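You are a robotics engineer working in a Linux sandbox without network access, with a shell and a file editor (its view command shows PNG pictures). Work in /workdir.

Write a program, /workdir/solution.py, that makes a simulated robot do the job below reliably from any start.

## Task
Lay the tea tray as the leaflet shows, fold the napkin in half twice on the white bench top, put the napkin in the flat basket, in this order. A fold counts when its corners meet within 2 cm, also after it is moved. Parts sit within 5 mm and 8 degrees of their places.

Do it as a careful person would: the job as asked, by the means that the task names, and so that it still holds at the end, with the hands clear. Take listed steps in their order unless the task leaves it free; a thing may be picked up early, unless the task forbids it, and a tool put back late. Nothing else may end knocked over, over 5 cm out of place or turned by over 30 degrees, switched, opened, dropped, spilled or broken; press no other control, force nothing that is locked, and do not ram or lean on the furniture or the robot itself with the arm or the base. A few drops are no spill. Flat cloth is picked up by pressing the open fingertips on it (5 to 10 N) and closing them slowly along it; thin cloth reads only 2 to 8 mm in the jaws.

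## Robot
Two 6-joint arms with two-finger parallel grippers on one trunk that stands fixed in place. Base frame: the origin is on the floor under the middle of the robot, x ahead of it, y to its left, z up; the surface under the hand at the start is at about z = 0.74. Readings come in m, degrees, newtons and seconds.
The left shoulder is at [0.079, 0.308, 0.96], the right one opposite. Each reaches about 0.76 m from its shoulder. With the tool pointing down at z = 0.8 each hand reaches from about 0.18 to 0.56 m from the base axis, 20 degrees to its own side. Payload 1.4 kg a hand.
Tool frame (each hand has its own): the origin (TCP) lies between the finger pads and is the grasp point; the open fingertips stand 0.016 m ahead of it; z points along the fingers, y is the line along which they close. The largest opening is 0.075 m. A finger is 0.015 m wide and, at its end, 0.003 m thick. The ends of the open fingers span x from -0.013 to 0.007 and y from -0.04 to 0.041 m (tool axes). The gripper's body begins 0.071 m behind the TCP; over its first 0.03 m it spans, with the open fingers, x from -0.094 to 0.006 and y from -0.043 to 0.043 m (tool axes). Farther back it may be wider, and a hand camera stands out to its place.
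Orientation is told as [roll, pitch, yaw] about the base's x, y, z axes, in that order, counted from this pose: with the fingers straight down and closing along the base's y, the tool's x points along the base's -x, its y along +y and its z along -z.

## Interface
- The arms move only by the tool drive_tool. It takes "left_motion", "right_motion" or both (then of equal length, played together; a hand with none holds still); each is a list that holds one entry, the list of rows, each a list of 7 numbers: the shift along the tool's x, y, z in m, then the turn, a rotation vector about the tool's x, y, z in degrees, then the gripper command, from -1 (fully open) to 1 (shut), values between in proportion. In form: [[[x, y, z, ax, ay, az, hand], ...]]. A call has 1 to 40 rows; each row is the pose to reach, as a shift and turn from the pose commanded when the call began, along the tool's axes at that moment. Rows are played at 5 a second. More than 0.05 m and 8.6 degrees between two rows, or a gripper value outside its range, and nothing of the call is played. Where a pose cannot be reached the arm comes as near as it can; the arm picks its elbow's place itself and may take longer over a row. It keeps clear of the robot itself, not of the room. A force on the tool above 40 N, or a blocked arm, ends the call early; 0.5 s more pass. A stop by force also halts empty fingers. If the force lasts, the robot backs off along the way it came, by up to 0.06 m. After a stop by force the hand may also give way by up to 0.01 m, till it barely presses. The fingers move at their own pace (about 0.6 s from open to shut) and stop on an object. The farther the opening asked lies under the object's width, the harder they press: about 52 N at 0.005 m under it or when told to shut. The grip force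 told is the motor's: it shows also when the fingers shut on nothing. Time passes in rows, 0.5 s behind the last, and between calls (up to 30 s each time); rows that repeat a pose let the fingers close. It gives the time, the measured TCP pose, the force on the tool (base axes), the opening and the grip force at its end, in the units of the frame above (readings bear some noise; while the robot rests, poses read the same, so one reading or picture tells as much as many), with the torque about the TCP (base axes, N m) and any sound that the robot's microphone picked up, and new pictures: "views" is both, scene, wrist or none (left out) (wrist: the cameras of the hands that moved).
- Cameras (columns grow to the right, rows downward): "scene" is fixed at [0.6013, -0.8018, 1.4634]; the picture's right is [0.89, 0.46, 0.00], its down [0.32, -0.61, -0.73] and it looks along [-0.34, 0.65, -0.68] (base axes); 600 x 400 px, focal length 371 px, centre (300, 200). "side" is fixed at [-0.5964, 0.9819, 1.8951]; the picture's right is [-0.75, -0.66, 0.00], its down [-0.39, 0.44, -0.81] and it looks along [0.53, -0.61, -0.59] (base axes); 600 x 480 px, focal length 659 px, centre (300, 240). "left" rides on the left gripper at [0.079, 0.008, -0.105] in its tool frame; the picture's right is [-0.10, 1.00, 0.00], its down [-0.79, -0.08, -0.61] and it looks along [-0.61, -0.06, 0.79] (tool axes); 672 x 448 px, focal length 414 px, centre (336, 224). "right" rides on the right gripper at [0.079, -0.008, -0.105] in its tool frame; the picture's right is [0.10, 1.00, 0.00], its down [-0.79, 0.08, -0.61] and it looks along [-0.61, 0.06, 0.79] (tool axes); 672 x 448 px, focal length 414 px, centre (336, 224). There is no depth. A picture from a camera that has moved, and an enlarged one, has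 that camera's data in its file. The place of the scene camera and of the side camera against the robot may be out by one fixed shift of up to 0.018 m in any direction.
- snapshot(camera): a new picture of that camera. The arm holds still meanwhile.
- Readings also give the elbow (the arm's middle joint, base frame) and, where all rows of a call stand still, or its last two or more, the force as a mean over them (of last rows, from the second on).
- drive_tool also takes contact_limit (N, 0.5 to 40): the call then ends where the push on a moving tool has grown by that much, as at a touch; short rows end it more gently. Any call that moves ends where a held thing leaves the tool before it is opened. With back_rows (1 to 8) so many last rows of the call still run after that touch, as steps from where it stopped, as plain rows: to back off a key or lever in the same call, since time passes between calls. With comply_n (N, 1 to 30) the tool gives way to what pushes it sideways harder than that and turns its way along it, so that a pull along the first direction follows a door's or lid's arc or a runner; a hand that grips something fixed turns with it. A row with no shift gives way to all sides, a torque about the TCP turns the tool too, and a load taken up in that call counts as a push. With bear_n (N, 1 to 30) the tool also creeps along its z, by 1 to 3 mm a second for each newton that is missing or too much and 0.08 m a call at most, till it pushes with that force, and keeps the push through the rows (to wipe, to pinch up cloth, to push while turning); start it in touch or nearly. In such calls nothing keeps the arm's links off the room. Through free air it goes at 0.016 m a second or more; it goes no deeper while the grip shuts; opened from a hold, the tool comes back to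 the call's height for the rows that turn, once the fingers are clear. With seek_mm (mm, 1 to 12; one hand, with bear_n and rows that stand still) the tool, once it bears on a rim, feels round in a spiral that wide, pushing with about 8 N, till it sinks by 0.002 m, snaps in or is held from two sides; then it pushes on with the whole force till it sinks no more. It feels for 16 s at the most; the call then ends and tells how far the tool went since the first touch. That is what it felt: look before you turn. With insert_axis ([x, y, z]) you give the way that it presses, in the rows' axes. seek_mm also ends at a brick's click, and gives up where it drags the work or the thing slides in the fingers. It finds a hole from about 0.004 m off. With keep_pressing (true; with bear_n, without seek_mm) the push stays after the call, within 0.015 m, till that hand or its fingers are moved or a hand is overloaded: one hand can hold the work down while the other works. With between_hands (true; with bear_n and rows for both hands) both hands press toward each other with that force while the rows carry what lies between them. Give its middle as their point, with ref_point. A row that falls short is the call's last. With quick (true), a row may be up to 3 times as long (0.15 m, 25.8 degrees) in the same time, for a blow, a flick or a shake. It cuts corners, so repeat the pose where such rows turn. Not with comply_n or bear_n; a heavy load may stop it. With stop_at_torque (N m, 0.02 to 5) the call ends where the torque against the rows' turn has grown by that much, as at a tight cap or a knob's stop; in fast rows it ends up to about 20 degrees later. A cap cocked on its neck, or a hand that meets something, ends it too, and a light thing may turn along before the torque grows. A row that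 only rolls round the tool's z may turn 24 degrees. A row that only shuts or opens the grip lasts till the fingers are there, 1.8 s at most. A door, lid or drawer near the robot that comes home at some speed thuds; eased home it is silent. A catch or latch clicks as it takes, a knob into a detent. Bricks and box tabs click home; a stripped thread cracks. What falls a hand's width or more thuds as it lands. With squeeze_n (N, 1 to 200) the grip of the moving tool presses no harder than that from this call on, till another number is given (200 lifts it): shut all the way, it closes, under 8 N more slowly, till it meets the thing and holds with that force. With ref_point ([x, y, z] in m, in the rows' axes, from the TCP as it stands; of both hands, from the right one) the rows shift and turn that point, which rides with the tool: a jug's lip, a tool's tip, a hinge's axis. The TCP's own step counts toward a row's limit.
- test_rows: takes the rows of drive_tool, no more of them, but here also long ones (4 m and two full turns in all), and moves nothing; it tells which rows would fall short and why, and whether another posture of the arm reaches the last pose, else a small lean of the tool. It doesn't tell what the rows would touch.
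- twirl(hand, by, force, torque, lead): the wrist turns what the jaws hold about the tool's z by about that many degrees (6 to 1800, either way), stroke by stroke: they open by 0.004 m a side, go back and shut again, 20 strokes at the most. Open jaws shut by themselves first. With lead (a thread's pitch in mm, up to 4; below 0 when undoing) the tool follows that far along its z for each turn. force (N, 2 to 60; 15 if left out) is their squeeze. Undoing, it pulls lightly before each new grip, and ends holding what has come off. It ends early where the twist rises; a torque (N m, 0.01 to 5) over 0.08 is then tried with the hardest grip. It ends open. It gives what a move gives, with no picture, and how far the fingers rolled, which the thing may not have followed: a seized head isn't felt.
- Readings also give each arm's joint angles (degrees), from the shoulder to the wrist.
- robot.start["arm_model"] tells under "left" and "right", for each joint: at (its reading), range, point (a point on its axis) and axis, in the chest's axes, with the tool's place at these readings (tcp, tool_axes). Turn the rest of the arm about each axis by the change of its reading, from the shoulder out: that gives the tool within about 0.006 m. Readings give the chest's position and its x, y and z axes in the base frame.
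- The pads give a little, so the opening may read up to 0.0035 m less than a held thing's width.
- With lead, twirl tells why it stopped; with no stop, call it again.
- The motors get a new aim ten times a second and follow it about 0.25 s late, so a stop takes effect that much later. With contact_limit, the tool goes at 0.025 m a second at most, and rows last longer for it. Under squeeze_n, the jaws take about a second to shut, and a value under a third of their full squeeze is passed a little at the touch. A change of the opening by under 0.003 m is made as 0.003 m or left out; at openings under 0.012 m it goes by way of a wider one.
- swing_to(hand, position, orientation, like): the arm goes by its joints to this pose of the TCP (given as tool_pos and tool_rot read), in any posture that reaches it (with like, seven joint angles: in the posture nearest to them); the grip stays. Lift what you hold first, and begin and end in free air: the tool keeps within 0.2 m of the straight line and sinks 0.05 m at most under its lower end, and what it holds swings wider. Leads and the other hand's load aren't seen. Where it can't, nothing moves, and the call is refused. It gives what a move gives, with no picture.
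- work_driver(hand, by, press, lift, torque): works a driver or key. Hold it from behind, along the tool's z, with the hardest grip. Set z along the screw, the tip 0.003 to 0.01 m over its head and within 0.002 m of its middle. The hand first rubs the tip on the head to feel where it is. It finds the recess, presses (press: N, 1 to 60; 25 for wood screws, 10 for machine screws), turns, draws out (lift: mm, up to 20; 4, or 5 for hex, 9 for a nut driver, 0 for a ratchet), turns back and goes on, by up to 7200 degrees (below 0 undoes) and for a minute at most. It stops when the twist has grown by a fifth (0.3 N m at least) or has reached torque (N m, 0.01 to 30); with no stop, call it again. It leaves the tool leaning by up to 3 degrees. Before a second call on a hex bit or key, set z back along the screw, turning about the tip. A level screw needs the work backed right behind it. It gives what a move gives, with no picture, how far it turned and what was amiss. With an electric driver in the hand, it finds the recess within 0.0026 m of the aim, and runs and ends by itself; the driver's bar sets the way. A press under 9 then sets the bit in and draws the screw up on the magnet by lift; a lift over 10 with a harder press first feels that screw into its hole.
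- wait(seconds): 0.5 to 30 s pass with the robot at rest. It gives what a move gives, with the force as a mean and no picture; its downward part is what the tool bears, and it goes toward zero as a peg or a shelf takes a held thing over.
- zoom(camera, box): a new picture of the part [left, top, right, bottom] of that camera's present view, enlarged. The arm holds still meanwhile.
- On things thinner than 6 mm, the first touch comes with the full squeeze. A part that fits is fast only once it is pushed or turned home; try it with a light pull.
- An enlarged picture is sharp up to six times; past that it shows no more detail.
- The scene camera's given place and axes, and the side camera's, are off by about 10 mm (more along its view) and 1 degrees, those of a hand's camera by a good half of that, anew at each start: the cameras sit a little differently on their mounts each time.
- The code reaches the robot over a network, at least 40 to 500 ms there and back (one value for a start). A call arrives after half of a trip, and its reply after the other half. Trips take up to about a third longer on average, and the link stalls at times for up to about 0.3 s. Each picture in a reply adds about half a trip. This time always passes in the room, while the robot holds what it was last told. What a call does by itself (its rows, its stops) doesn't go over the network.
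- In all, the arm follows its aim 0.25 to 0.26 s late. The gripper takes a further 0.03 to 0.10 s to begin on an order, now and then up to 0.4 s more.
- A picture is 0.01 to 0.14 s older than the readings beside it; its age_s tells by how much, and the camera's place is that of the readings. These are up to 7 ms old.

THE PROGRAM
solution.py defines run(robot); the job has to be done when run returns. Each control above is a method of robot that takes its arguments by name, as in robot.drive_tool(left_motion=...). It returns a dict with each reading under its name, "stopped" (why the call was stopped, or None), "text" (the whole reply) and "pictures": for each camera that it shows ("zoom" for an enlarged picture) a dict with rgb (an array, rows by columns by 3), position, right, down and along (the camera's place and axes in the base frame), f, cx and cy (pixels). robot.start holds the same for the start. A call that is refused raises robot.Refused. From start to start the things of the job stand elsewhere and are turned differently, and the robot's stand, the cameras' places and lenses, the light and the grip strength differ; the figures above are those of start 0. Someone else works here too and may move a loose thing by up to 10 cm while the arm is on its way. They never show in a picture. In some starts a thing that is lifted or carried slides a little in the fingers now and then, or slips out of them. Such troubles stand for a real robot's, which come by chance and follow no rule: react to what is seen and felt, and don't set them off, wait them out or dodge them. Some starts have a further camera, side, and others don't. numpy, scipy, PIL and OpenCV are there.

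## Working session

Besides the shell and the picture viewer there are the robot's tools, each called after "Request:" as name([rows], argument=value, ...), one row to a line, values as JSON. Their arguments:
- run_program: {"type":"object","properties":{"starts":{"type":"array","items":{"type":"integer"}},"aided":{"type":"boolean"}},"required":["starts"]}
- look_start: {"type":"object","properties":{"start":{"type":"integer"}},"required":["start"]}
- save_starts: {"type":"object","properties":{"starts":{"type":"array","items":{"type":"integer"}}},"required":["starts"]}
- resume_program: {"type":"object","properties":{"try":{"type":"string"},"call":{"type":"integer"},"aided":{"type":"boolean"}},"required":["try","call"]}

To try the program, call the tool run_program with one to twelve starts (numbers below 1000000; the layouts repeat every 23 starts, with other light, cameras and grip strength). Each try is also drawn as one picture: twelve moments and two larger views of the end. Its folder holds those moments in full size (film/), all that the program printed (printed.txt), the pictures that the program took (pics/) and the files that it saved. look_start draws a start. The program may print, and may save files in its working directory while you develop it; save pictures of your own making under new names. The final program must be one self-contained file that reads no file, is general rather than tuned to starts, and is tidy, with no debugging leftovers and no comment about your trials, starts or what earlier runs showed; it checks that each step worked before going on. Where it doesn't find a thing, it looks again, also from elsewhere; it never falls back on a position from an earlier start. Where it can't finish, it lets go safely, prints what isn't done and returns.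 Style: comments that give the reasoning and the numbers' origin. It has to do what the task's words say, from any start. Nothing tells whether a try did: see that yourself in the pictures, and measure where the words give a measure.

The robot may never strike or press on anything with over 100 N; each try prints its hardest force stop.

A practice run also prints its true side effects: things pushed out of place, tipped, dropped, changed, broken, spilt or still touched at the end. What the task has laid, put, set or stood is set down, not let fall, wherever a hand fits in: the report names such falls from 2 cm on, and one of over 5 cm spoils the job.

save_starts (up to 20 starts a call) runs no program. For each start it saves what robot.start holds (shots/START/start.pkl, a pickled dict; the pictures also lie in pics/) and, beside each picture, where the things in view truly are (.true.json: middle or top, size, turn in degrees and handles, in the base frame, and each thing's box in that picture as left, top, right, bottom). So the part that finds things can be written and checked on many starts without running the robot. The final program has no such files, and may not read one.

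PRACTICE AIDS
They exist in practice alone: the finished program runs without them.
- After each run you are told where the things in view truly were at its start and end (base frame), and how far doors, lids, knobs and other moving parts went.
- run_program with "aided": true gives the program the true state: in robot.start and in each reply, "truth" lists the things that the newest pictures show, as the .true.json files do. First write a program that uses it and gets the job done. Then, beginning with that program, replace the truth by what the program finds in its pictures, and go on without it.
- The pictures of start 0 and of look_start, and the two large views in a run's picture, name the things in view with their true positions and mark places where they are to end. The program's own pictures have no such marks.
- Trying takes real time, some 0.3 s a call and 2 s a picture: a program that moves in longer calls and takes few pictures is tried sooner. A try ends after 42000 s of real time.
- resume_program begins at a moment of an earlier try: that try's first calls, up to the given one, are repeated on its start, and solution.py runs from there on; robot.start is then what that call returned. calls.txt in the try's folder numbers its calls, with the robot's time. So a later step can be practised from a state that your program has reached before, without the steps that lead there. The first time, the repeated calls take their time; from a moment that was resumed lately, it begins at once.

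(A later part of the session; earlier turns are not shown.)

```bash
cd /workdir && cat exp/fold.py | head -80; cat exp/nap.py exp/devlog.py dry.py dr.sh mk.sh build.sh
```

```text
def rep(s,ps): trace(s,*[x for p in ps for x in (p.arm.side[0],int(round(np.degrees(p.tilt))),((p.arm.tips()-p.tips)@np.c_[np.cross(p.inward,UP),p.inward,UP]*1e3).round(1),'roll %.1f'%np.degrees(np.arcsin(p.arm.pose()[1][:,1]@UP*np.sign(p.arm.pose()[1][:,1]@p.inward))),p.arm.force[2],p.arm.gap)])
def raised(ps,by): return [p.shifted(by*UP) for p in ps]
def move(room,stages,*a,**k):
    if not move_pinches(room,stages,*a,**k): trace('stopped',LOG[0].last['stopped']); raise Trouble('stopped')
    return stages[-1]
def descend(room,ps):
    room.body.settle([p.arm for p in ps],.001,3); move(room,[raised(ps,.012),raised(ps,-.004)],.004)
def approach(room,ps,gap,down=True):
    B=room.body; up=raised(ps,.05)
    if len(ps)==1: room.park(B.other(ps[0].arm))
    order=sorted(up,key=lambda p:-room.gauge(p.arm)(p.posture(),gap))
    if len(ps)>1 and room.gauge(order[0].arm)(order[0].posture(),gap)<.015: room.park(order[1].arm)
    for p in order:
        if not room.go(p.arm,p.posture(),gap): raise Trouble('no way to hover')
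    move(room,[up,raised(ps,.012)],.012)
    if down: descend(room,ps)
def bear(room,ps,force,pushes=None):
    """press; the goal's height follows the reading"""
    pushes=pushes or {p.arm:0. for p in ps}
    for k in range(4):
        if k and all(abs(p.arm.force[2]-force)<2 for p in ps): break
        level=[p._replace(tips=at_height(p.tips,p.arm.tips()[2]-.001)) for p in ps]
        more={p.arm:float(np.clip(pushes[p.arm]+force-p.arm.force[2],0,20)) for p in ps}
        n=4+int(max(abs(more[a]-pushes[a]) for a in more)>6)
        drags={p.arm:p.arm.drag for p in ps}
        for p in level: p.arm.goal=p.posture(p.arm.goal)
        move(room,[level,level],count=n,pushes={a:np.r_[np.linspace(pushes[a],more[a],n-1)[1:],more[a],more[a]] for a in more},squeeze_n=200)
        ps,pushes=level,more
    return [p._replace(tips=at_height(p.tips,p.arm.tips()[2]-.001)) for p in ps],pushes
def ease_off(room,ps,pushes):
    move(room,[ps,ps],count=3,pushes={a:v*np.array([.66,.33,0]) for a,v in pushes.items()},squeeze_n=200)
    room.floor={**getattr(room,'floor',{}),**{p.arm:p.arm.tips()[2]-.001 for p in ps}}
    return move(room,[ps,raised(ps,.012)],.004)
def nip(room,ps,force,squeeze=30):
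    for _ in range(3):
        ps,pushes=bear(room,ps,force); rep('press',ps)
        if move_pinches(room,[ps,ps],count=1,gaps={p.arm:0 for p in ps},pushes=pushes,squeeze_n=squeeze) and move_pinches(room,[ps,ps],count=3,pushes=pushes,squeeze_n=200): break
        for p in ps: p.arm.jaws=max(p.arm.gap,0)
        rep('halt',ps)
    rep('shut',ps); ps=ease_off(room,ps,pushes); trace('up',[p.arm.gap for p in ps]); return ps
def pinch_up(room,ps,gap,force=10,squeeze=30):
    approach(room,ps,gap); return nip(room,ps,force,squeeze)
def plough(room,ps,gap,force=9,style='step',step=.0022,most=10,share=1.):
    """ps: tips midway between the open fingers"""
    ps=[p._replace(roll=np.arcsin(step/gap)) for p in ps]; approach(room,ps,gap); ps,pushes=bear(room,ps,force); rep('press',ps); start=ps
    def at(g):
        roll=min(np.arcsin(step/max(g,.008)),rad(most))
        return [p._replace(roll=roll,tips=p.tips+share*(gap-g)/2*p.inward+(g*np.sin(roll)-step)/2*UP) for p in start]
    if style=='step':
        now=gap
        for _ in range(4):
            gs=np.linspace(now,.013,max(2,int((now-.013)/.004)+1))
            if now<.016 or move_pinches(room,[at(g) for g in gs],count=1,gaps={p.arm:np.r_[gs[1:]] for p in ps},pushes=pushes): break
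            now=max(p.arm.gap for p in ps); rep('halt',ps); pushes=bear(room,at(now),force)[1]
        rep('13',at(.013)); nap(LOG[0],'ploughed')
        move(room,[at(.013),at(.004)],count=1,gaps={p.arm:0 for p in ps},pushes=pushes,squeeze_n=30)
    else:
        gs=np.r_[np.linspace(gap,.004,4),.004,.004]
        move(room,[at(g) for g in gs],count=1,gaps={p.arm:[gap,0,0,0,0] for p in ps},pushes=pushes,squeeze_n=30)
    ps=at(.004); rep('shut',ps); ps=ease_off(room,ps,pushes); trace('up',[p.arm.gap for p in ps]); return ps

FREE=(0,12,-12,24,-24,34,-34)
def plan(room,marks,half,gap,limit=113):
    """marks: (middle with height, angle, rolls); constant tilts"""
    arms=room.body.arms; G={a:room.gauge(a,alone=True) for a in arms}; memo={}
    def way(a,tilt,side):
        if (a,tilt,side) not in memo:
            found=[]; last=0
            for k,(mid,ang,rolls) in enumerate(marks):
                for roll in sorted(rolls,key=lambda r:abs(r-rolls[0])+abs(r-last)*.5):
                    p=Pinch(a,mid+a.sign*half*flat(ang+np.pi/2),ang-side*np.pi/2,side,rad(tilt),rad(roll)); q=p.posture()
                    if q is not None and q[2]>rad(38) and abs(q[5])<rad(limit) and G[a](q,gap if k==0 else 0.)>.003: found.append((p,arm_balls(a,q,gap if k==0 else .03))); last=roll; break
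                else: found=None; break
            memo[a,tilt,side]=found
        return memo[a,tilt,side]
    for sides,t in product(((1,-1),(1,1),(-1,-1))[:1 if half<.08 else 3],sorted(product((0,8,16,24,32,40),repeat=2),key=lambda t:np.hypot(*t))):
        if half<.08 and sum(t)<40: continue
        if any(abs(wrapped(ang-s*np.pi/2-a.bearing(mid+a.sign*half*flat(ang+np.pi/2))[0]))>rad(140) for a,s in zip(arms,sides) for mid,ang,_ in marks): continue
        l=way(arms[0],t[0],sides[0]); r=l and way(arms[1],t[1],sides[1])
        if r and min(between(x[1],y[1]) for x,y in zip(l,r))>.01: return [(x[0],y[0]) for x,y in zip(l,r)]
import os,re
def setup(robot):
    n=re.search(r'start(\d+)',os.getcwd()).group(1)
    if 'arm_model' not in robot.start or 'scene' not in robot.start.get('pictures',{}):
        first=pickle.load(open(f'/workdir/runs/{FIRST_RUN}_start{n}/log.pkl','rb'))['start']
        now={**first,**robot.start,'pictures':first['pictures']}; robot=LOG[0]=Logged(robot); robot.start=robot.last=now; things=first['truth']
        B=Body(type('R',(),{'start':first})); B.robot=robot
        for a in B.arms: a.read(now); a.jaws=a.gap
    else:
        robot=LOG[0]=Logged(robot); B=Body(robot); things=robot.start['truth']
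    room=Room(B); c=CALS[n]
    for a in B.arms:
        o,sh,m,r=map(np.array,c[a.side]); a.offset,a.shift,a.mount,a.mount_axes=o,sh,m,turn(r); B.renew_aim(a)
    room.tray,room.basket=Tray(*c['marks'][0]),Basket(*c['marks'][1]); room.unknown=0; room.leaflet=Leaflet([.69,0,BENCH],0.,1.)
    K={'small cup':CUP,'tea tin':TIN,'tea strainer':STRAINER,'teapot lid':LID,'clay teapot':TEAPOT}
    for t in things:
        if t['name'] in K:
            p=at_height(t['centre'],BENCH); R=about_z(rad(t['yaw']))
            room.parts.append(Part(K[t['name']],p-R@[.022,.0145,0]*(t['name']=='clay teapot'),R))
    return robot,room,n
FIRST_RUN='031'
def nap(robot,label=''):
    for t in robot.last.get('truth',[]):
        if t['name']=='napkin':
            C=np.array(t['own_corners']); d=lambda i,j:((C[i]-C[j])*1e3@about_z(getattr(nap,'ang',0.))).round().astype(int)[:2].tolist()
            if label: trace('NAP',label,'top %d'%((t['top_z']-BENCH)*1e3),'open',t['lies_open'],'x',d(3,0),d(2,1),'y',d(0,1),d(3,2),'max %d'%(cdist(C,C).max()*1e3),'z',((C[:,2]-BENCH)*1e3).round().astype(int))
            return C
def shot(robot,at,half=55):
    p=robot.start['pictures']['scene']; l=np.array([p['right'],p['down'],p['along']])@(at-p['position']); u=np.array([p['cx'],p['cy']])+p['f']*l[:2]/l[2]
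    robot.zoom(camera='scene',box=[int(u[0]-1.5*half),int(u[1]-half),int(u[0]+1.5*half),int(u[1]+half)])
import pickle, time
class Logged:
    """dev only: records every call"""
    def __init__(s,robot):
        s.__dict__.update(r=robot,start=robot.start,Refused=robot.Refused,log=[],tag='',last=robot.start,truth={})
    def __getattr__(s,n):
        f=getattr(s.r,n)
        def call(**k):
            r=f(**k)
            if 'clock' in r: s.last=r
            rec={a:b for a,b in r.items() if a!='pictures'}
            rec['pictures']={c:dict({a:b for a,b in p.items() if a!='rgb'},png=cv2.imencode('.png',np.asarray(p['rgb']))[1]) for c,p in r.get('pictures',{}).items()}
            s.log.append(dict(n=len(s.log)+1,call=n,args=k,tag=s.tag,r=rec))
            return r
        return call
    def extra(s): return [l for l in s.last['text'].split('\n') if not l.startswith(('left_','right_','chest','clock','left joints','right joints'))]
    def save(s,**k): pickle.dump(dict(start=s.start,log=s.log,**k),open('log.pkl','wb'))
LOG=[None]
def trace(*a):
    r=LOG[0]; print(len(r.log) if r else '',*[np.array2string(x,precision=3,suppress_small=True,separator=',').replace(' ','') if isinstance(x,np.ndarray) else x for x in a],file=TRACE)
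    if r and a[0] in('HOP',): r.tag=a[1]
import sys,io
TRACE=open('trace.txt','w',buffering=1)

def save_room(robot,room):
    robot.save(cal={a.side:(a.offset,a.shift,a.mount,a.mount_axes) for a in room.body.arms},marks=[t and (*t.place[:2],t.yaw) for t in (room.tray,room.basket)])
# dry run with a crude cloth stand-in: dry.py 100,101 [v]
exec(open('t44.py').read().split("S={}")[0]); S={}
def trace(*a):
    if a[0]=='FIRST': S['s']=G['Strip'](a[1],a[2]); S['f']=1
    if a[0]=='TURN': S['s']=G['Strip'](a[1],np.pi/2)
    if a[0]=='down': S['p']=np.array([.31+.14,S['s'].middle[1]+.075,BENCH])
    if verbose or a[0] in('FIRST','SECOND','CARRY','GAVE UP','aim') or 'Traceback' in str(a[0]): print(*[np.round(x,2) if isinstance(x,(float,np.ndarray)) else x for x in a],end=' | ')
G['Body']=FB; G['shot']=lambda *a:None; G['picture']=lambda *a:None; G['save_room']=lambda r,room: print(' rows',room.body.n,'apart',round(room.body.worst,3),'%.0fs'%(time.time()-t0))
nap0=G['nap']
def fake_nap(robot,label=''):
    C=nap0(robot,'').copy()
    if 'f' in S: s=S['s']; C=np.array([s.at(.152*k,.075,0) for k in (1,-1,-1,1)])
    if 'p' in S: C[:]=S['p']
    return C
G['nap']=fake_nap
for n in (sys.argv[1].split(',')):
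    class R: start=dict(load(int(n)%23),truth=truth(int(n)%23)); Refused=Exception; wait=lambda **k:dict(R.start,pictures={})
    G['trace']=trace; S.clear(); G['os'].getcwd=lambda:'start'+n; print(n,end=' '); t0=time.time(); G['run'](R); sys.stdout.flush()
#!/bin/bash
(timeout ${T:-400} python3 dry.py $1 > /tmp/d1 2>&1 &  timeout ${T:-400} python3 dry.py $2 > /tmp/d2 2>&1; wait); cat /tmp/d1 /tmp/d2 | cut -c1-330
#!/bin/sh
cd /workdir; cat src/*.py exp/devlog.py exp/cals.py exp/nap.py "$@" > solution.py
#!/bin/bash
cd /workdir
if [ -z "$1" ]; then cat src/*.py > solution.py; else cat src/*.py exp/devlog.py "$@" > solution.py; fi
cat src/*.py > lib.py
python3 -c "import ast;ast.parse(open('solution.py').read())"; date
```

```bash
cd /workdir && cat src/10_geometry.py src/20_arm.py src/25_body.py src/50_room.py
```

```text
import re
from collections import namedtuple
from contextlib import suppress
from copy import copy
from functools import cached_property, partial
from itertools import chain, islice, product

import cv2
import numpy as np
from scipy.optimize import least_squares
from scipy.spatial import cKDTree
from scipy.spatial.distance import cdist
from scipy.spatial.transform import Rotation

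BENCH = 0.74
UP = np.array([0.0, 0.0, 1.0])
FINGERS_DOWN = np.diag([-1.0, 1.0, -1.0])
rad = np.radians


class Trouble(Exception):
    """A step did not work; the caller may look again and retry."""


def turn(vector):
    """Rotation matrix of a rotation vector."""
    return cv2.Rodrigues(np.asarray(vector, float))[0]


def turn_of(matrix):
    """Rotation vector of a rotation matrix."""
    return Rotation.from_matrix(matrix).as_rotvec()


def about_z(angle):
    return turn([0.0, 0.0, angle])


def hand_axes(yaw, tilt):
    """Tool axes with level jaws, the fingers leaning by tilt toward the compass direction yaw."""
    return about_z(yaw) @ turn([0.0, -tilt, 0.0]) @ FINGERS_DOWN


def wrapped(angle):
    return (angle + np.pi) % (2 * np.pi) - np.pi


def heading(vector):
    return np.arctan2(vector[1], vector[0])


def flat(angle):
    return np.array([np.cos(angle), np.sin(angle), 0.0])


def unit(vector):
    return vector / np.linalg.norm(vector, axis=-1, keepdims=True)


def at_height(point, z):
    return np.array([point[0], point[1], z])


def apart(a, b):
    """Distance of two points as seen from above."""
    return float(np.hypot(a[0] - b[0], a[1] - b[1]))


def squared_up(matrix):
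    u, _, v = np.linalg.svd(matrix)
    return u @ v


# ---------------------------------------------------------------- the arms

JOINTS = [0, 1, 3, 4, 5, 6]  # the third of the seven readings is not a joint
FULL_GAP = 0.075
FINGERTIP = 0.016  # ahead of the TCP
# Nominal place and rotation vector of each hand camera in its tool frame.
MOUNTS = {'left': ([0.0792, 0.0079, -0.1054], [-0.4969, -0.5473, 1.6017]),
          'right': ([0.0794, -0.0078, -0.1045], [-0.5336, -0.4839, 1.4153])}
# How far each joint trails its command when it slides (friction over stiffness).
FRICTION = rad([0.24, 0.65, 0.55, 0.42, 0.40, 0.40])
# The joints' stiffness in N m per radian, from how far the arm gives under a known push.
STIFFNESS = np.array([80.0, 80.0, 80.0, 10.0, 10.0, 10.0])
# How far each joint gives beyond its reading, per metre of lever to the hand's weight.
GIVE = np.array([0.0, 0.02, 0.0, 0.18, 0.2, 0.0])
# The elbow is straight at 14 degrees. Near that the arm can no longer correct its reach, and
# the joints' friction reads as a force large enough to stop it; so it stays well bent if it can.
LEAST_ELBOW, EASY_ELBOW = rad(22), rad(44)


class Arm:
    """Kinematics, calibration and state of one arm.

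    Joint angles are always the motors' readings. Poses are true ones: the
    wrist sits some degrees off its readings and the whole arm a few
    centimetres off its place, which `offset` and `shift` make good.
    """

    def __init__(self, start, side):
        model, chest = start['arm_model'][side], np.array(start['chest position'])
        self.side, self.sign = side, 1 if side == 'left' else -1
        self.model_at = rad(model['at'])[JOINTS]
        self.low, self.high = rad(model['range'])[JOINTS].T + rad([[2.5], [-2.5]])
        self.low[2] = LEAST_ELBOW
        self.points = np.array(model['point'])[JOINTS] + chest
        self.axes = unit(np.array(model['axis'])[JOINTS])
        self.tcp = np.array(model['tcp']) + chest
        self.tool_axes = squared_up(np.array(model['tool_axes']).T)
        self.offset, self.shift = np.zeros(6), np.zeros(3)
        self.mount, self.mount_axes = np.array(MOUNTS[side][0]), turn(MOUNTS[side][1])
        self.q = self.model_at.copy()
        self.read(start)
        self.jaws = self.gap            # the opening last asked for
        self.goal = self.q.copy()       # where the joints were last meant to go
        self.drag = np.zeros(6)         # the command's lead over that, against friction
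        self.sag = np.zeros(6)          # and against load, learnt from the readings
        self.aim = self.chain(self.q)[:2]
        self.load = self.held = None    # the part in the fingers, and its pose in the tool frame
        self.way_back = None          # the move that would return it
        self.white = np.full(3, 150, np.float32)  # the bench as this hand's camera last saw it

    def chain(self, q):
        """Tool place and axes, and each joint's point and axis, of the ideal arm."""
        axes, place = np.eye(3), np.zeros(3)
        points, directions = np.empty((6, 3)), np.empty((6, 3))
        for i in range(6):
            point = self.points[i]
            points[i], directions[i] = axes @ point + place, axes @ self.axes[i]
            step = turn(self.axes[i] * (q[i] - self.model_at[i]))
            place, axes = place + axes @ (point - step @ point), axes @ step
        return axes @ self.tcp + place, axes @ self.tool_axes, points, directions

    def unchain(self, place, axes, seed, low, high):
        """Joint angles of the ideal arm for a pose, and how far they miss it."""
        q, miss = np.clip(seed, low, high), np.inf
        for _ in range(40):
            p, r, points, directions = self.chain(q)
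            error = np.r_[place - p, 0.2 * turn_of(axes @ r.T)]
            before, miss = miss, np.linalg.norm(error)
            if miss < 3e-5 or abs(before - miss) < 2e-3 * miss:
                break
            jacobian = np.vstack([np.cross(directions, p - points).T, 0.2 * directions.T])
            step = np.linalg.solve(jacobian.T @ jacobian + 1e-5 * np.eye(6), jacobian.T @ error)
            q = np.clip(q + step * min(1.0, 0.5 / (abs(step).max() + 1e-9)), low, high)
        return q, miss

    def joints_read_at(self, place, axes):
        """Joint readings behind a pose reading, which is finer than they are."""
        return self.unchain(place, axes, self.q, self.low - 0.08, self.high + 0.08)[0]

    def read(self, reply):
        self.q = rad(reply[self.side + '_joint angles'])[JOINTS]
        axes = Rotation.from_euler('xyz', reply[self.side + '_tool_rot'], degrees=True).as_matrix()
        self.q = self.joints_read_at(np.array(reply[self.side + '_tool_pos']), axes @ FINGERS_DOWN)
        self.gap = reply[self.side + '_finger_gap']
        self.force = np.array(reply[self.side + '_force'])

    def give(self, q):
        place, axes, points, directions = self.chain(q)
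        lever = place - 0.1 * axes[:, 2] - points
        return GIVE * (directions[:, 1] * lever[:, 0] - directions[:, 0] * lever[:, 1])

    def true_chain(self, q):
        place, axes, points, _ = self.chain(q + self.offset + self.give(q + self.offset))
        return place + self.shift, axes, points + self.shift

    def pose(self, q=None):
        return self.true_chain(self.q if q is None else q)[:2]

    def bearing(self, place):
        """Compass direction and distance of a place from the shoulder's upright axis."""
        way = place - self.shift - self.points[0]
        return heading(way), np.hypot(way[0], way[1])

    def solve(self, place, axes, seed=None):
        """Joint readings that put the tool truly at this pose, or None."""
        if seed is None:
            azimuth = self.bearing(place)[0]
            twist = wrapped(heading(axes[:, 1]) - np.pi / 2 - azimuth)
            seed = np.array([-self.sign * azimuth, 0.6, 1.4, 0.9, np.pi / 2, self.sign * twist])
        q, miss = self.unchain(place - self.shift, axes, seed + self.offset,
                               self.low + self.offset, self.high + self.offset)
        return q - self.offset - self.give(q - self.give(q)) if miss < 3e-4 else None

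    def tips(self):
        place, axes = self.pose()
        return place + FINGERTIP * axes[:, 2]

    def lead_per_newton(self, q):
        """The command's lead that presses the fingertips straight down.

        A command that merely lies below the bench would also tip the hand, for the joints give unequally.
        """
        place, axes, points, directions = self.chain(q + self.offset)
        return -np.cross(directions, place + FINGERTIP * axes[:, 2] - points)[:, 2] / STIFFNESS

    def rows(self, track, gaps, pushes):
        """drive_tool rows for a track of joint angles, led ahead by friction, sag and the push."""
        place, axes = self.aim
        rows = []
        for q, gap, push in zip(track, gaps, pushes):
            self.drag = np.clip(self.drag + 6 * (q - self.goal), -FRICTION, FRICTION)
            self.goal = q
            lead = self.drag + self.sag + push * self.lead_per_newton(q)
            self.aim = self.chain(np.clip(q + lead, self.low - 0.035, self.high + 0.035))[:2]
            rows.append([*(axes.T @ (self.aim[0] - place)), *np.degrees(turn_of(axes.T @ self.aim[1])),
                         np.clip(1 - 2 * gap / FULL_GAP, -1, 1)])
        self.jaws = gaps[-1]
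        return [[[float(value) for value in row] for row in rows]]

    def learn_miss(self):
        """Lead the next command by what the last one missed; a joint that must turn back crosses its friction."""
        miss = self.goal - self.q
        back = (miss * self.drag < 0) & (abs(miss) > rad(0.12))
        self.drag[back] = 0.5 * FRICTION[back] * np.sign(miss[back])
        self.sag = np.clip(self.sag + 0.9 * miss, -rad(4), rad(4))


class Body:
    """Moves the arms and takes their pictures."""

    def __init__(self, robot):
        self.robot = robot
        self.left, self.right = self.arms = Arm(robot.start, 'left'), Arm(robot.start, 'right')

    def other(self, arm):
        return self.right if arm is self.left else self.left

    def take(self, reply):
        for arm in self.arms:
            arm.read(reply)
        return reply

    def play(self, tracks, gaps=None, pushes=None, cloth=False, **options):
        """Play joint tracks ({arm: rows}) of equal length; gaps and pushes give each arm's opening and downward push.

        Limp cloth can set off the robot's slip stop while it is still held, so with `cloth` the move goes on after that.
        """
        count, first = len(next(iter(tracks.values()))), 0
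        plans = {arm: (track, np.broadcast_to((gaps or {}).get(arm, arm.jaws), count),
                       np.broadcast_to((pushes or {}).get(arm, 0.0), count)) for arm, track in tracks.items()}
        while first < count:
            motions = {arm.side + '_motion': arm.rows(*(column[first:first + 40] for column in plan))
                       for arm, plan in plans.items()}
            reply = self.take(self.robot.drive_tool(**motions, **options))
            slip = cloth and re.search(r'row (\d+).*left the tool', reply['stopped'] or '')
            first += int(slip[1]) if slip else 40
            if slip:
                for arm in tracks:
                    arm.goal, arm.aim = arm.q.copy(), arm.chain(arm.q)[:2]
                first = min(first, count - 1)
            elif reply['stopped'] or 'out of reach' in reply['text']:
                for arm in tracks:
                    self.lose_aim(arm)
                return False
        return True

    @staticmethod
    def lose_aim(arm):
        """After a stop the robot's command lies about where the arm is."""
        arm.goal, arm.drag, arm.sag = arm.q.copy(), np.zeros(6), np.zeros(6)
        arm.aim = arm.chain(arm.q)[:2]

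    def renew_aim(self, arm):
        """In free air, command the present pose outright, so that the command is known again."""
        place, axes = arm.chain(arm.q)[:2]
        angles = Rotation.from_matrix(axes @ FINGERS_DOWN).as_euler('xyz', degrees=True)
        self.lose_aim(arm)
        try:
            self.take(self.robot.swing_to(hand=arm.side, position=place.tolist(), orientation=angles.tolist(),
                                          like=np.insert(np.degrees(arm.q), 2, 0.0).tolist()))
        except self.robot.Refused:
            pass

    def settle(self, arms, within=0.001, tries=4):
        """Nudge the command till the readings are at the goal."""
        for _ in range(tries):
            off = [arm for arm in arms if np.linalg.norm(arm.pose()[0] - arm.pose(arm.goal)[0]) > within]
            if not off:
                break
            for arm in off:
                arm.learn_miss()
            self.play({arm: [arm.goal] for arm in off})

    def look(self, arm):
        picture = self.robot.snapshot(camera=arm.side)['pictures'][arm.side]
        return View(picture, arm)


def filled(corners, step):
    """Joint postures with more put between them, so that no joint turns by over `step` at once."""
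    return [corners[0]] + [q for a, b in zip(corners, corners[1:])
                           for q in np.linspace(a, b, 2 + int(abs(b - a).max() / step))[1:]]


def paced(arm, corners, step, sweep=rad(6.5)):
    """Rows through joint postures, at most `step` metres and `sweep` apart, easing in and out."""
    fine = np.array(filled(corners, 0.1))
    poses = [arm.pose(q) for q in fine]
    lengths = [max(np.linalg.norm(b[0] - a[0]) / step, np.linalg.norm(turn_of(b[1] @ a[1].T)) / sweep, 1e-6)
               for a, b in zip(poses, poses[1:])]
    along = np.r_[0, np.cumsum(lengths)]
    count = int(np.ceil(along[-1] + 1))
    speeds = np.minimum(1, 0.5 * np.minimum(np.arange(1, count + 1), np.arange(count, 0, -1)))
    marks = np.cumsum(speeds) / speeds.sum() * along[-1]
    return np.array([np.interp(marks, along, column) for column in fine.T]).T


def straight(arm, start, place, axes, spacing=0.015):
    """Postures along a straight line from posture `start` to a pose, or None."""
    p, r = arm.pose(start)
    swing = turn_of(axes @ r.T)
    count = int(max(np.linalg.norm(place - p) / spacing, np.linalg.norm(swing) / 0.12)) + 1
    track = [start]
    for t in np.arange(1, count + 1) / count:
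        track.append(arm.solve(p + t * (place - p), turn(t * swing) @ r, track[-1]))
        if track[-1] is None:
            return None
    return track


# ---------------------------------------------------------------- keeping clear

def finger_balls():
    """Balls (x, y, z, radius) that fill one finger, in the tool frame with y from its inner face."""
    balls = []
    for z in (0.014, 0.008, 0.001, -0.008, -0.019, -0.032, -0.047, -0.062):
        radius = np.interp(z, [-0.07, -0.051, -0.013, 0.016], [0.026, 0.021, 0.007, 0.003]) / 2
        far = np.interp(z, [-0.065, -0.033, 0.001, 0.016], [-0.09, -0.048, -0.018, -0.0054])
        count = int((0.006 - far) / max(2.5 * radius, 0.008)) + 1
        balls += [(x, radius, z, radius) for x in np.linspace(far + radius, 0.006 - radius, count)]
    return np.array(balls)


FINGER_BALLS = finger_balls()
OPEN_FINGERS = np.vstack([(FINGER_BALLS + [0, FULL_GAP / 2, 0, 0]) * [1, side, 1, 1] for side in (1, -1)])
# The gripper's body, the wrist behind it (0.044 off the TCP) and the camera's rod, with some room to spare.
HAND_BALLS = np.array([(x, y, -0.09, 0.022) for x in (-0.076, -0.044, -0.012) for y in (-0.028, 0, 0.028)]
                      + [(-0.044, 0, z, 0.04) for z in (-0.125, -0.16, -0.2)]
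                      + [(x, 0, -0.116, 0.012) for x in (0.005, 0.025, 0.045, 0.065)])
# The slab that carries the shoulders, as the robot's own reach test bounds it.
SLAB_FRONT, SLAB_TOP, SLAB_HALF = 0.15, 0.85, 0.52
# From the camera toward the middle of what the fingers leave free of its picture (tool axes).
SIGHT_LINE = np.array([-0.454, 0.0, 0.891])
RISES = (0, 0.008, 0.016, 0.028, 0.042, 0.06, 0.085, 0.12, 0.16)


def arm_balls(arm, q, gap):
    """Balls that fill the arm from its elbow on: (centres, radii), the fingers' first."""
    place, axes, joints = arm.true_chain(q)
    finger = FINGER_BALLS + [0, gap / 2, 0, 0]
    camera = np.r_[arm.mount - 0.009 * arm.mount_axes[:, 2], 0.017]
    hand = np.vstack([finger, finger * [1, -1, 1, 1], HAND_BALLS, camera])
    motor = joints[5] + 0.065 * unit(np.cross(np.cross(axes[:, 2], joints[4] - joints[5]), axes[:, 2])) + 0.03 * -axes[:, 2]
    links = np.vstack([motor, np.linspace(joints[3], joints[2], 6), np.linspace(joints[2], joints[1], 6)[1:4]])
    return np.vstack([place + hand[:, :3] @ axes.T, links]), np.r_[hand[:, 3], np.full(len(links), 0.045)]


def rim_points(landmark, half, top):
    """Points along the top of a landmark's rectangular rim."""
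    t = np.linspace(-1, 1, 60)
    square = np.vstack([np.c_[t, 0 * t + side][:, ::way] for side in (-1, 1) for way in (-1, 1)])
    return np.c_[landmark.place[:2] + square * half @ landmark.axes[:2, :2].T, np.full(len(square), top)]


class Room:
    """What is known to stand on the bench, and the ways round it."""

    def __init__(self, body):
        self.body, self.parts = body, []
        self.tray = self.basket = None
        self.leaflet = Leaflet([0.63, 0.0, BENCH], 0.0, 1.0)
        self.unknown = 0.08        # up to this height anything may stand, till the parts are found
        self.label_known = False   # whether the tin's turn has been read off an edge of its label

    def others(self, part):
        return [other for other in self.parts if other is not part]

    def note_label(self, tin, view, others=()):
        self.label_known |= read_label(tin, view, others, guess=not self.label_known)

    def gauge(self, arm, near=(), alone=False):
        """A function that tells the least distance of the arm (posture, opening) from everything.

        The parts in `near` are being worked on and may come 8 mm closer. `alone` leaves the other arm out.
        """
        things = [part.at(part.kind.shape.skin) for part in self.parts if part not in near and part is not arm.load]
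        things += [rim_points(thing, half, top) for thing, half, top
                   in ((self.tray, TRAY_HALF, TRAY_RIM), (self.basket, BASKET_HALF, BASKET_RIM)) if thing]
        trees = [(cKDTree(np.vstack(points)), allowance) for points, allowance
                 in ((things, 0.0), ([part.at(part.kind.shape.skin) for part in near], 0.008)) if points]
        other = self.body.other(arm)
        other_centres, other_radii = arm_balls(other, other.goal, other.jaws)
        fingers, ground = 2 * len(FINGER_BALLS), BENCH + self.unknown
        load = arm.load and arm.held[0] + arm.load.kind.shape.skin[::3] @ arm.held[1].T

        def clearance(q, gap):
            centres, radii = arm_balls(arm, q, gap)
            distances = [] if alone else [(cdist(centres, other_centres) - radii[:, None] - other_radii).min() - 0.01]
            centres, radii = centres[:-3], radii[:-3]
            distances += [(centres[fingers:, 2] - radii[fingers:]).min() - ground, centres[:, 2].min() - ground + 0.012]
            if load is not None:
                place, axes = arm.pose(q)
                centres, radii = np.vstack([centres, place + load @ axes.T]), np.r_[radii, np.zeros(len(load))]
            for gaps in (from_trunk(centres), self.leaflet.distance(centres),
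                         *(tree.query(centres, distance_upper_bound=0.1)[0] + more for tree, more in trees)):
                distances.append((gaps - radii).min())
            # The robot refuses to bring the camera or the open fingers near its trunk, and goes by its readings in that.
            place, axes = arm.chain(q)[:2]
            guarded = np.vstack([OPEN_FINGERS, np.r_[MOUNTS[arm.side][0], 0.006]])
            return min(*distances, (from_trunk(place + guarded[:, :3] @ axes.T) - guarded[:, 3]).min() - 0.02)
        return clearance

    def route(self, arm, goal, gap, near=()):
        """Postures from where the arm is to `goal` that keep clear, or None.

        A part may slip from the fingers, so it stays upright and as low as it can: each 25 mm
        above its lower end counts as much as going the way once more.
        """
        clearance = self.gauge(arm, near)
        ends = [(arm.pose(q)[0], clearance(q, gap) - 0.002) for q in (arm.goal, goal)]

        def clear(q):
            # 15 mm all round, or what the two ends leave while the hand is near them.
            return q is not None and clearance(q, gap) > min(
                0.015, *(space + 0.1 * apart(arm.pose(q)[0], end) for end, space in ends))
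        best, least = None, np.inf
        for bow in (0, 0.04, -0.04, 0.08, -0.08, 0.13, -0.13, 0.2, -0.2):
            stations = sweep(arm, arm.goal, goal, bow)
            places = np.array([place for place, _, _ in stations])
            steps = np.linalg.norm(np.gradient(places, axis=0), axis=1) + 1e-3
            rises, cost = [], steps.sum()
            for step, (place, axes, seed) in zip(steps, stations):
                if cost < least:
                    rises.append(next((rise for rise in RISES if clear(drawn_in(arm, place + rise * UP, axes, seed))), np.inf))
                    cost += step * rises[-1] / (0.025 if arm.load else 0.2)
            if cost < least:
                track = over_rises(arm, stations, rises, goal)
                if track and all(map(clear, track)):
                    best, least = track, cost
        return best

    def follow(self, arm, track, step=0.04, gap=None, **options):
        """Move through postures in free air."""
        if not self.body.play({arm: paced(arm, track, step)}, None if gap is None else {arm: gap}, **options):
            self.body.renew_aim(arm)
            raise Trouble(f'the {arm.side} arm was stopped on its way')

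    def go(self, arm, goal, gap=FULL_GAP, near=()):
        """Take the empty hand to a posture; False if there is no clear way."""
        track = self.route(arm, goal, max(gap, arm.jaws), near)
        if track:
            self.follow(arm, track, gap=gap)
        return bool(track)

    def park(self, arm):
        """Take the hand up and out to its own side."""
        goal = arm.solve(np.array([0.22, 0.55 * arm.sign, 1.02]), hand_axes(0.9 * arm.sign, 0.3))
        if abs(goal - arm.goal).max() > 0.2 and not self.go(arm, goal):
            raise Trouble(f'no way to take the {arm.side} arm aside')

    def peer(self, arm, spot, yaw, tilt, distance):
        """A picture of a spot, from as near to this direction (degrees) and distance as can be, or None."""
        clearance = self.gauge(arm)
        options = product((0, 15, -15, 35, -35), (0, 8, -8, 16, 26, 36), (1, 0.88, 1.12, 0.76, 1.3))
        for swing, lean, share in sorted(options, key=lambda o: abs(o[0]) / 2 + abs(o[1]) + 60 * abs(o[2] - 1)):
            axes = hand_axes(rad(yaw + swing), rad(tilt + lean))
            goal = arm.solve(spot - axes @ (share * distance * SIGHT_LINE + arm.mount), axes)
            try:
                if goal is not None and goal[2] > EASY_ELBOW and clearance(goal, FULL_GAP) > 0.02 and self.go(arm, goal):
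                    return self.body.look(arm)
            except Trouble:
                break
        return None


def from_trunk(points):
    """Distance of points from the slab and the two shoulder posts on it."""
    x, y, z = points.T
    beyond = np.maximum(np.c_[x - SLAB_FRONT, abs(y) - SLAB_HALF, z - SLAB_TOP], 0)
    return np.minimum(np.linalg.norm(beyond, axis=1), np.maximum(np.hypot(x - 0.06, abs(y) - 0.3) - 0.06, z - 1.02))


def drawn_in(arm, place, axes, seed):
    """The posture for a pose; where reach runs out, the hand draws back toward the shoulder. None if that fails."""
    there = arm.pose(seed)
    if np.allclose(there[0], place, atol=1e-4) and np.allclose(there[1], axes, atol=1e-3):
        return seed
    back = -flat(arm.bearing(place)[0])
    postures = (arm.solve(place + by * back, axes, seed) for by in (0, 0.008, 0.02, 0.04, 0.07, 0.11))
    return next((q for q in postures if q is not None and q[2] > min(seed[2], EASY_ELBOW) - 0.03), None)


def lifted(arm, q, z):
    """Postures that raise the TCP to a height, as far as it will go."""
    (place, axes), track = arm.pose(q), [q]
    for height in np.linspace(place[2], z, int((z - place[2]) / 0.015) + 2)[1:] if z > place[2] + 0.002 else ():
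        higher = drawn_in(arm, at_height(place, height), axes, track[-1])
        track += [] if higher is None else [higher]
    return track


def sweep(arm, start, end, bow):
    """Stations (place, axes, posture near it) on the joints' way, bowed aside in a half ellipse that deep."""
    p, far = arm.pose(start)[0], arm.pose(end)[0]
    aside = flat(heading(far - p) + np.pi / 2)
    count = int(max((np.linalg.norm(far - p) + 2 * abs(bow)) / 0.02, abs(end - start).max() / 0.12)) + 3
    stations = []
    for angle in np.linspace(0, np.pi, count):
        q = start + (end - start) * (angle / np.pi + (1 - np.cos(angle)) / 2) / 2
        place, axes = arm.pose(q)
        if arm.load:
            place, axes = at_height(place, min(p[2], far[2])), turn(np.cross(axes @ arm.held[1][:, 2], UP)) @ axes
        stations.append((place + bow * np.sin(angle) * aside, axes, q))
    return stations


def over_rises(arm, stations, rises, goal):
    """A track, in steps of 0.06 rad at most, that passes each station and its neighbours that high up, or None."""
    index = np.arange(len(rises))
    heights = np.array([place[2] for place, _, _ in stations]) + rises
    heights[[0, -1]] = np.maximum(heights[[0, -1]], [arm.pose(q)[0][2] for q in (arm.goal, goal)])
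    if arm.load or max(rises) > 0:
        heights = (heights - 0.025 * np.maximum(abs(index - index[:, None]) - 1, 0)).max(axis=1)
    corners = [drawn_in(arm, at_height(place, z), axes, seed) for (place, axes, seed), z in zip(stations, heights)]
    if any(q is None for q in corners):
        return None
    return filled(lifted(arm, arm.goal, heights[0]) + corners[1:-1] + lifted(arm, goal, heights[-1])[::-1], 0.06)
```

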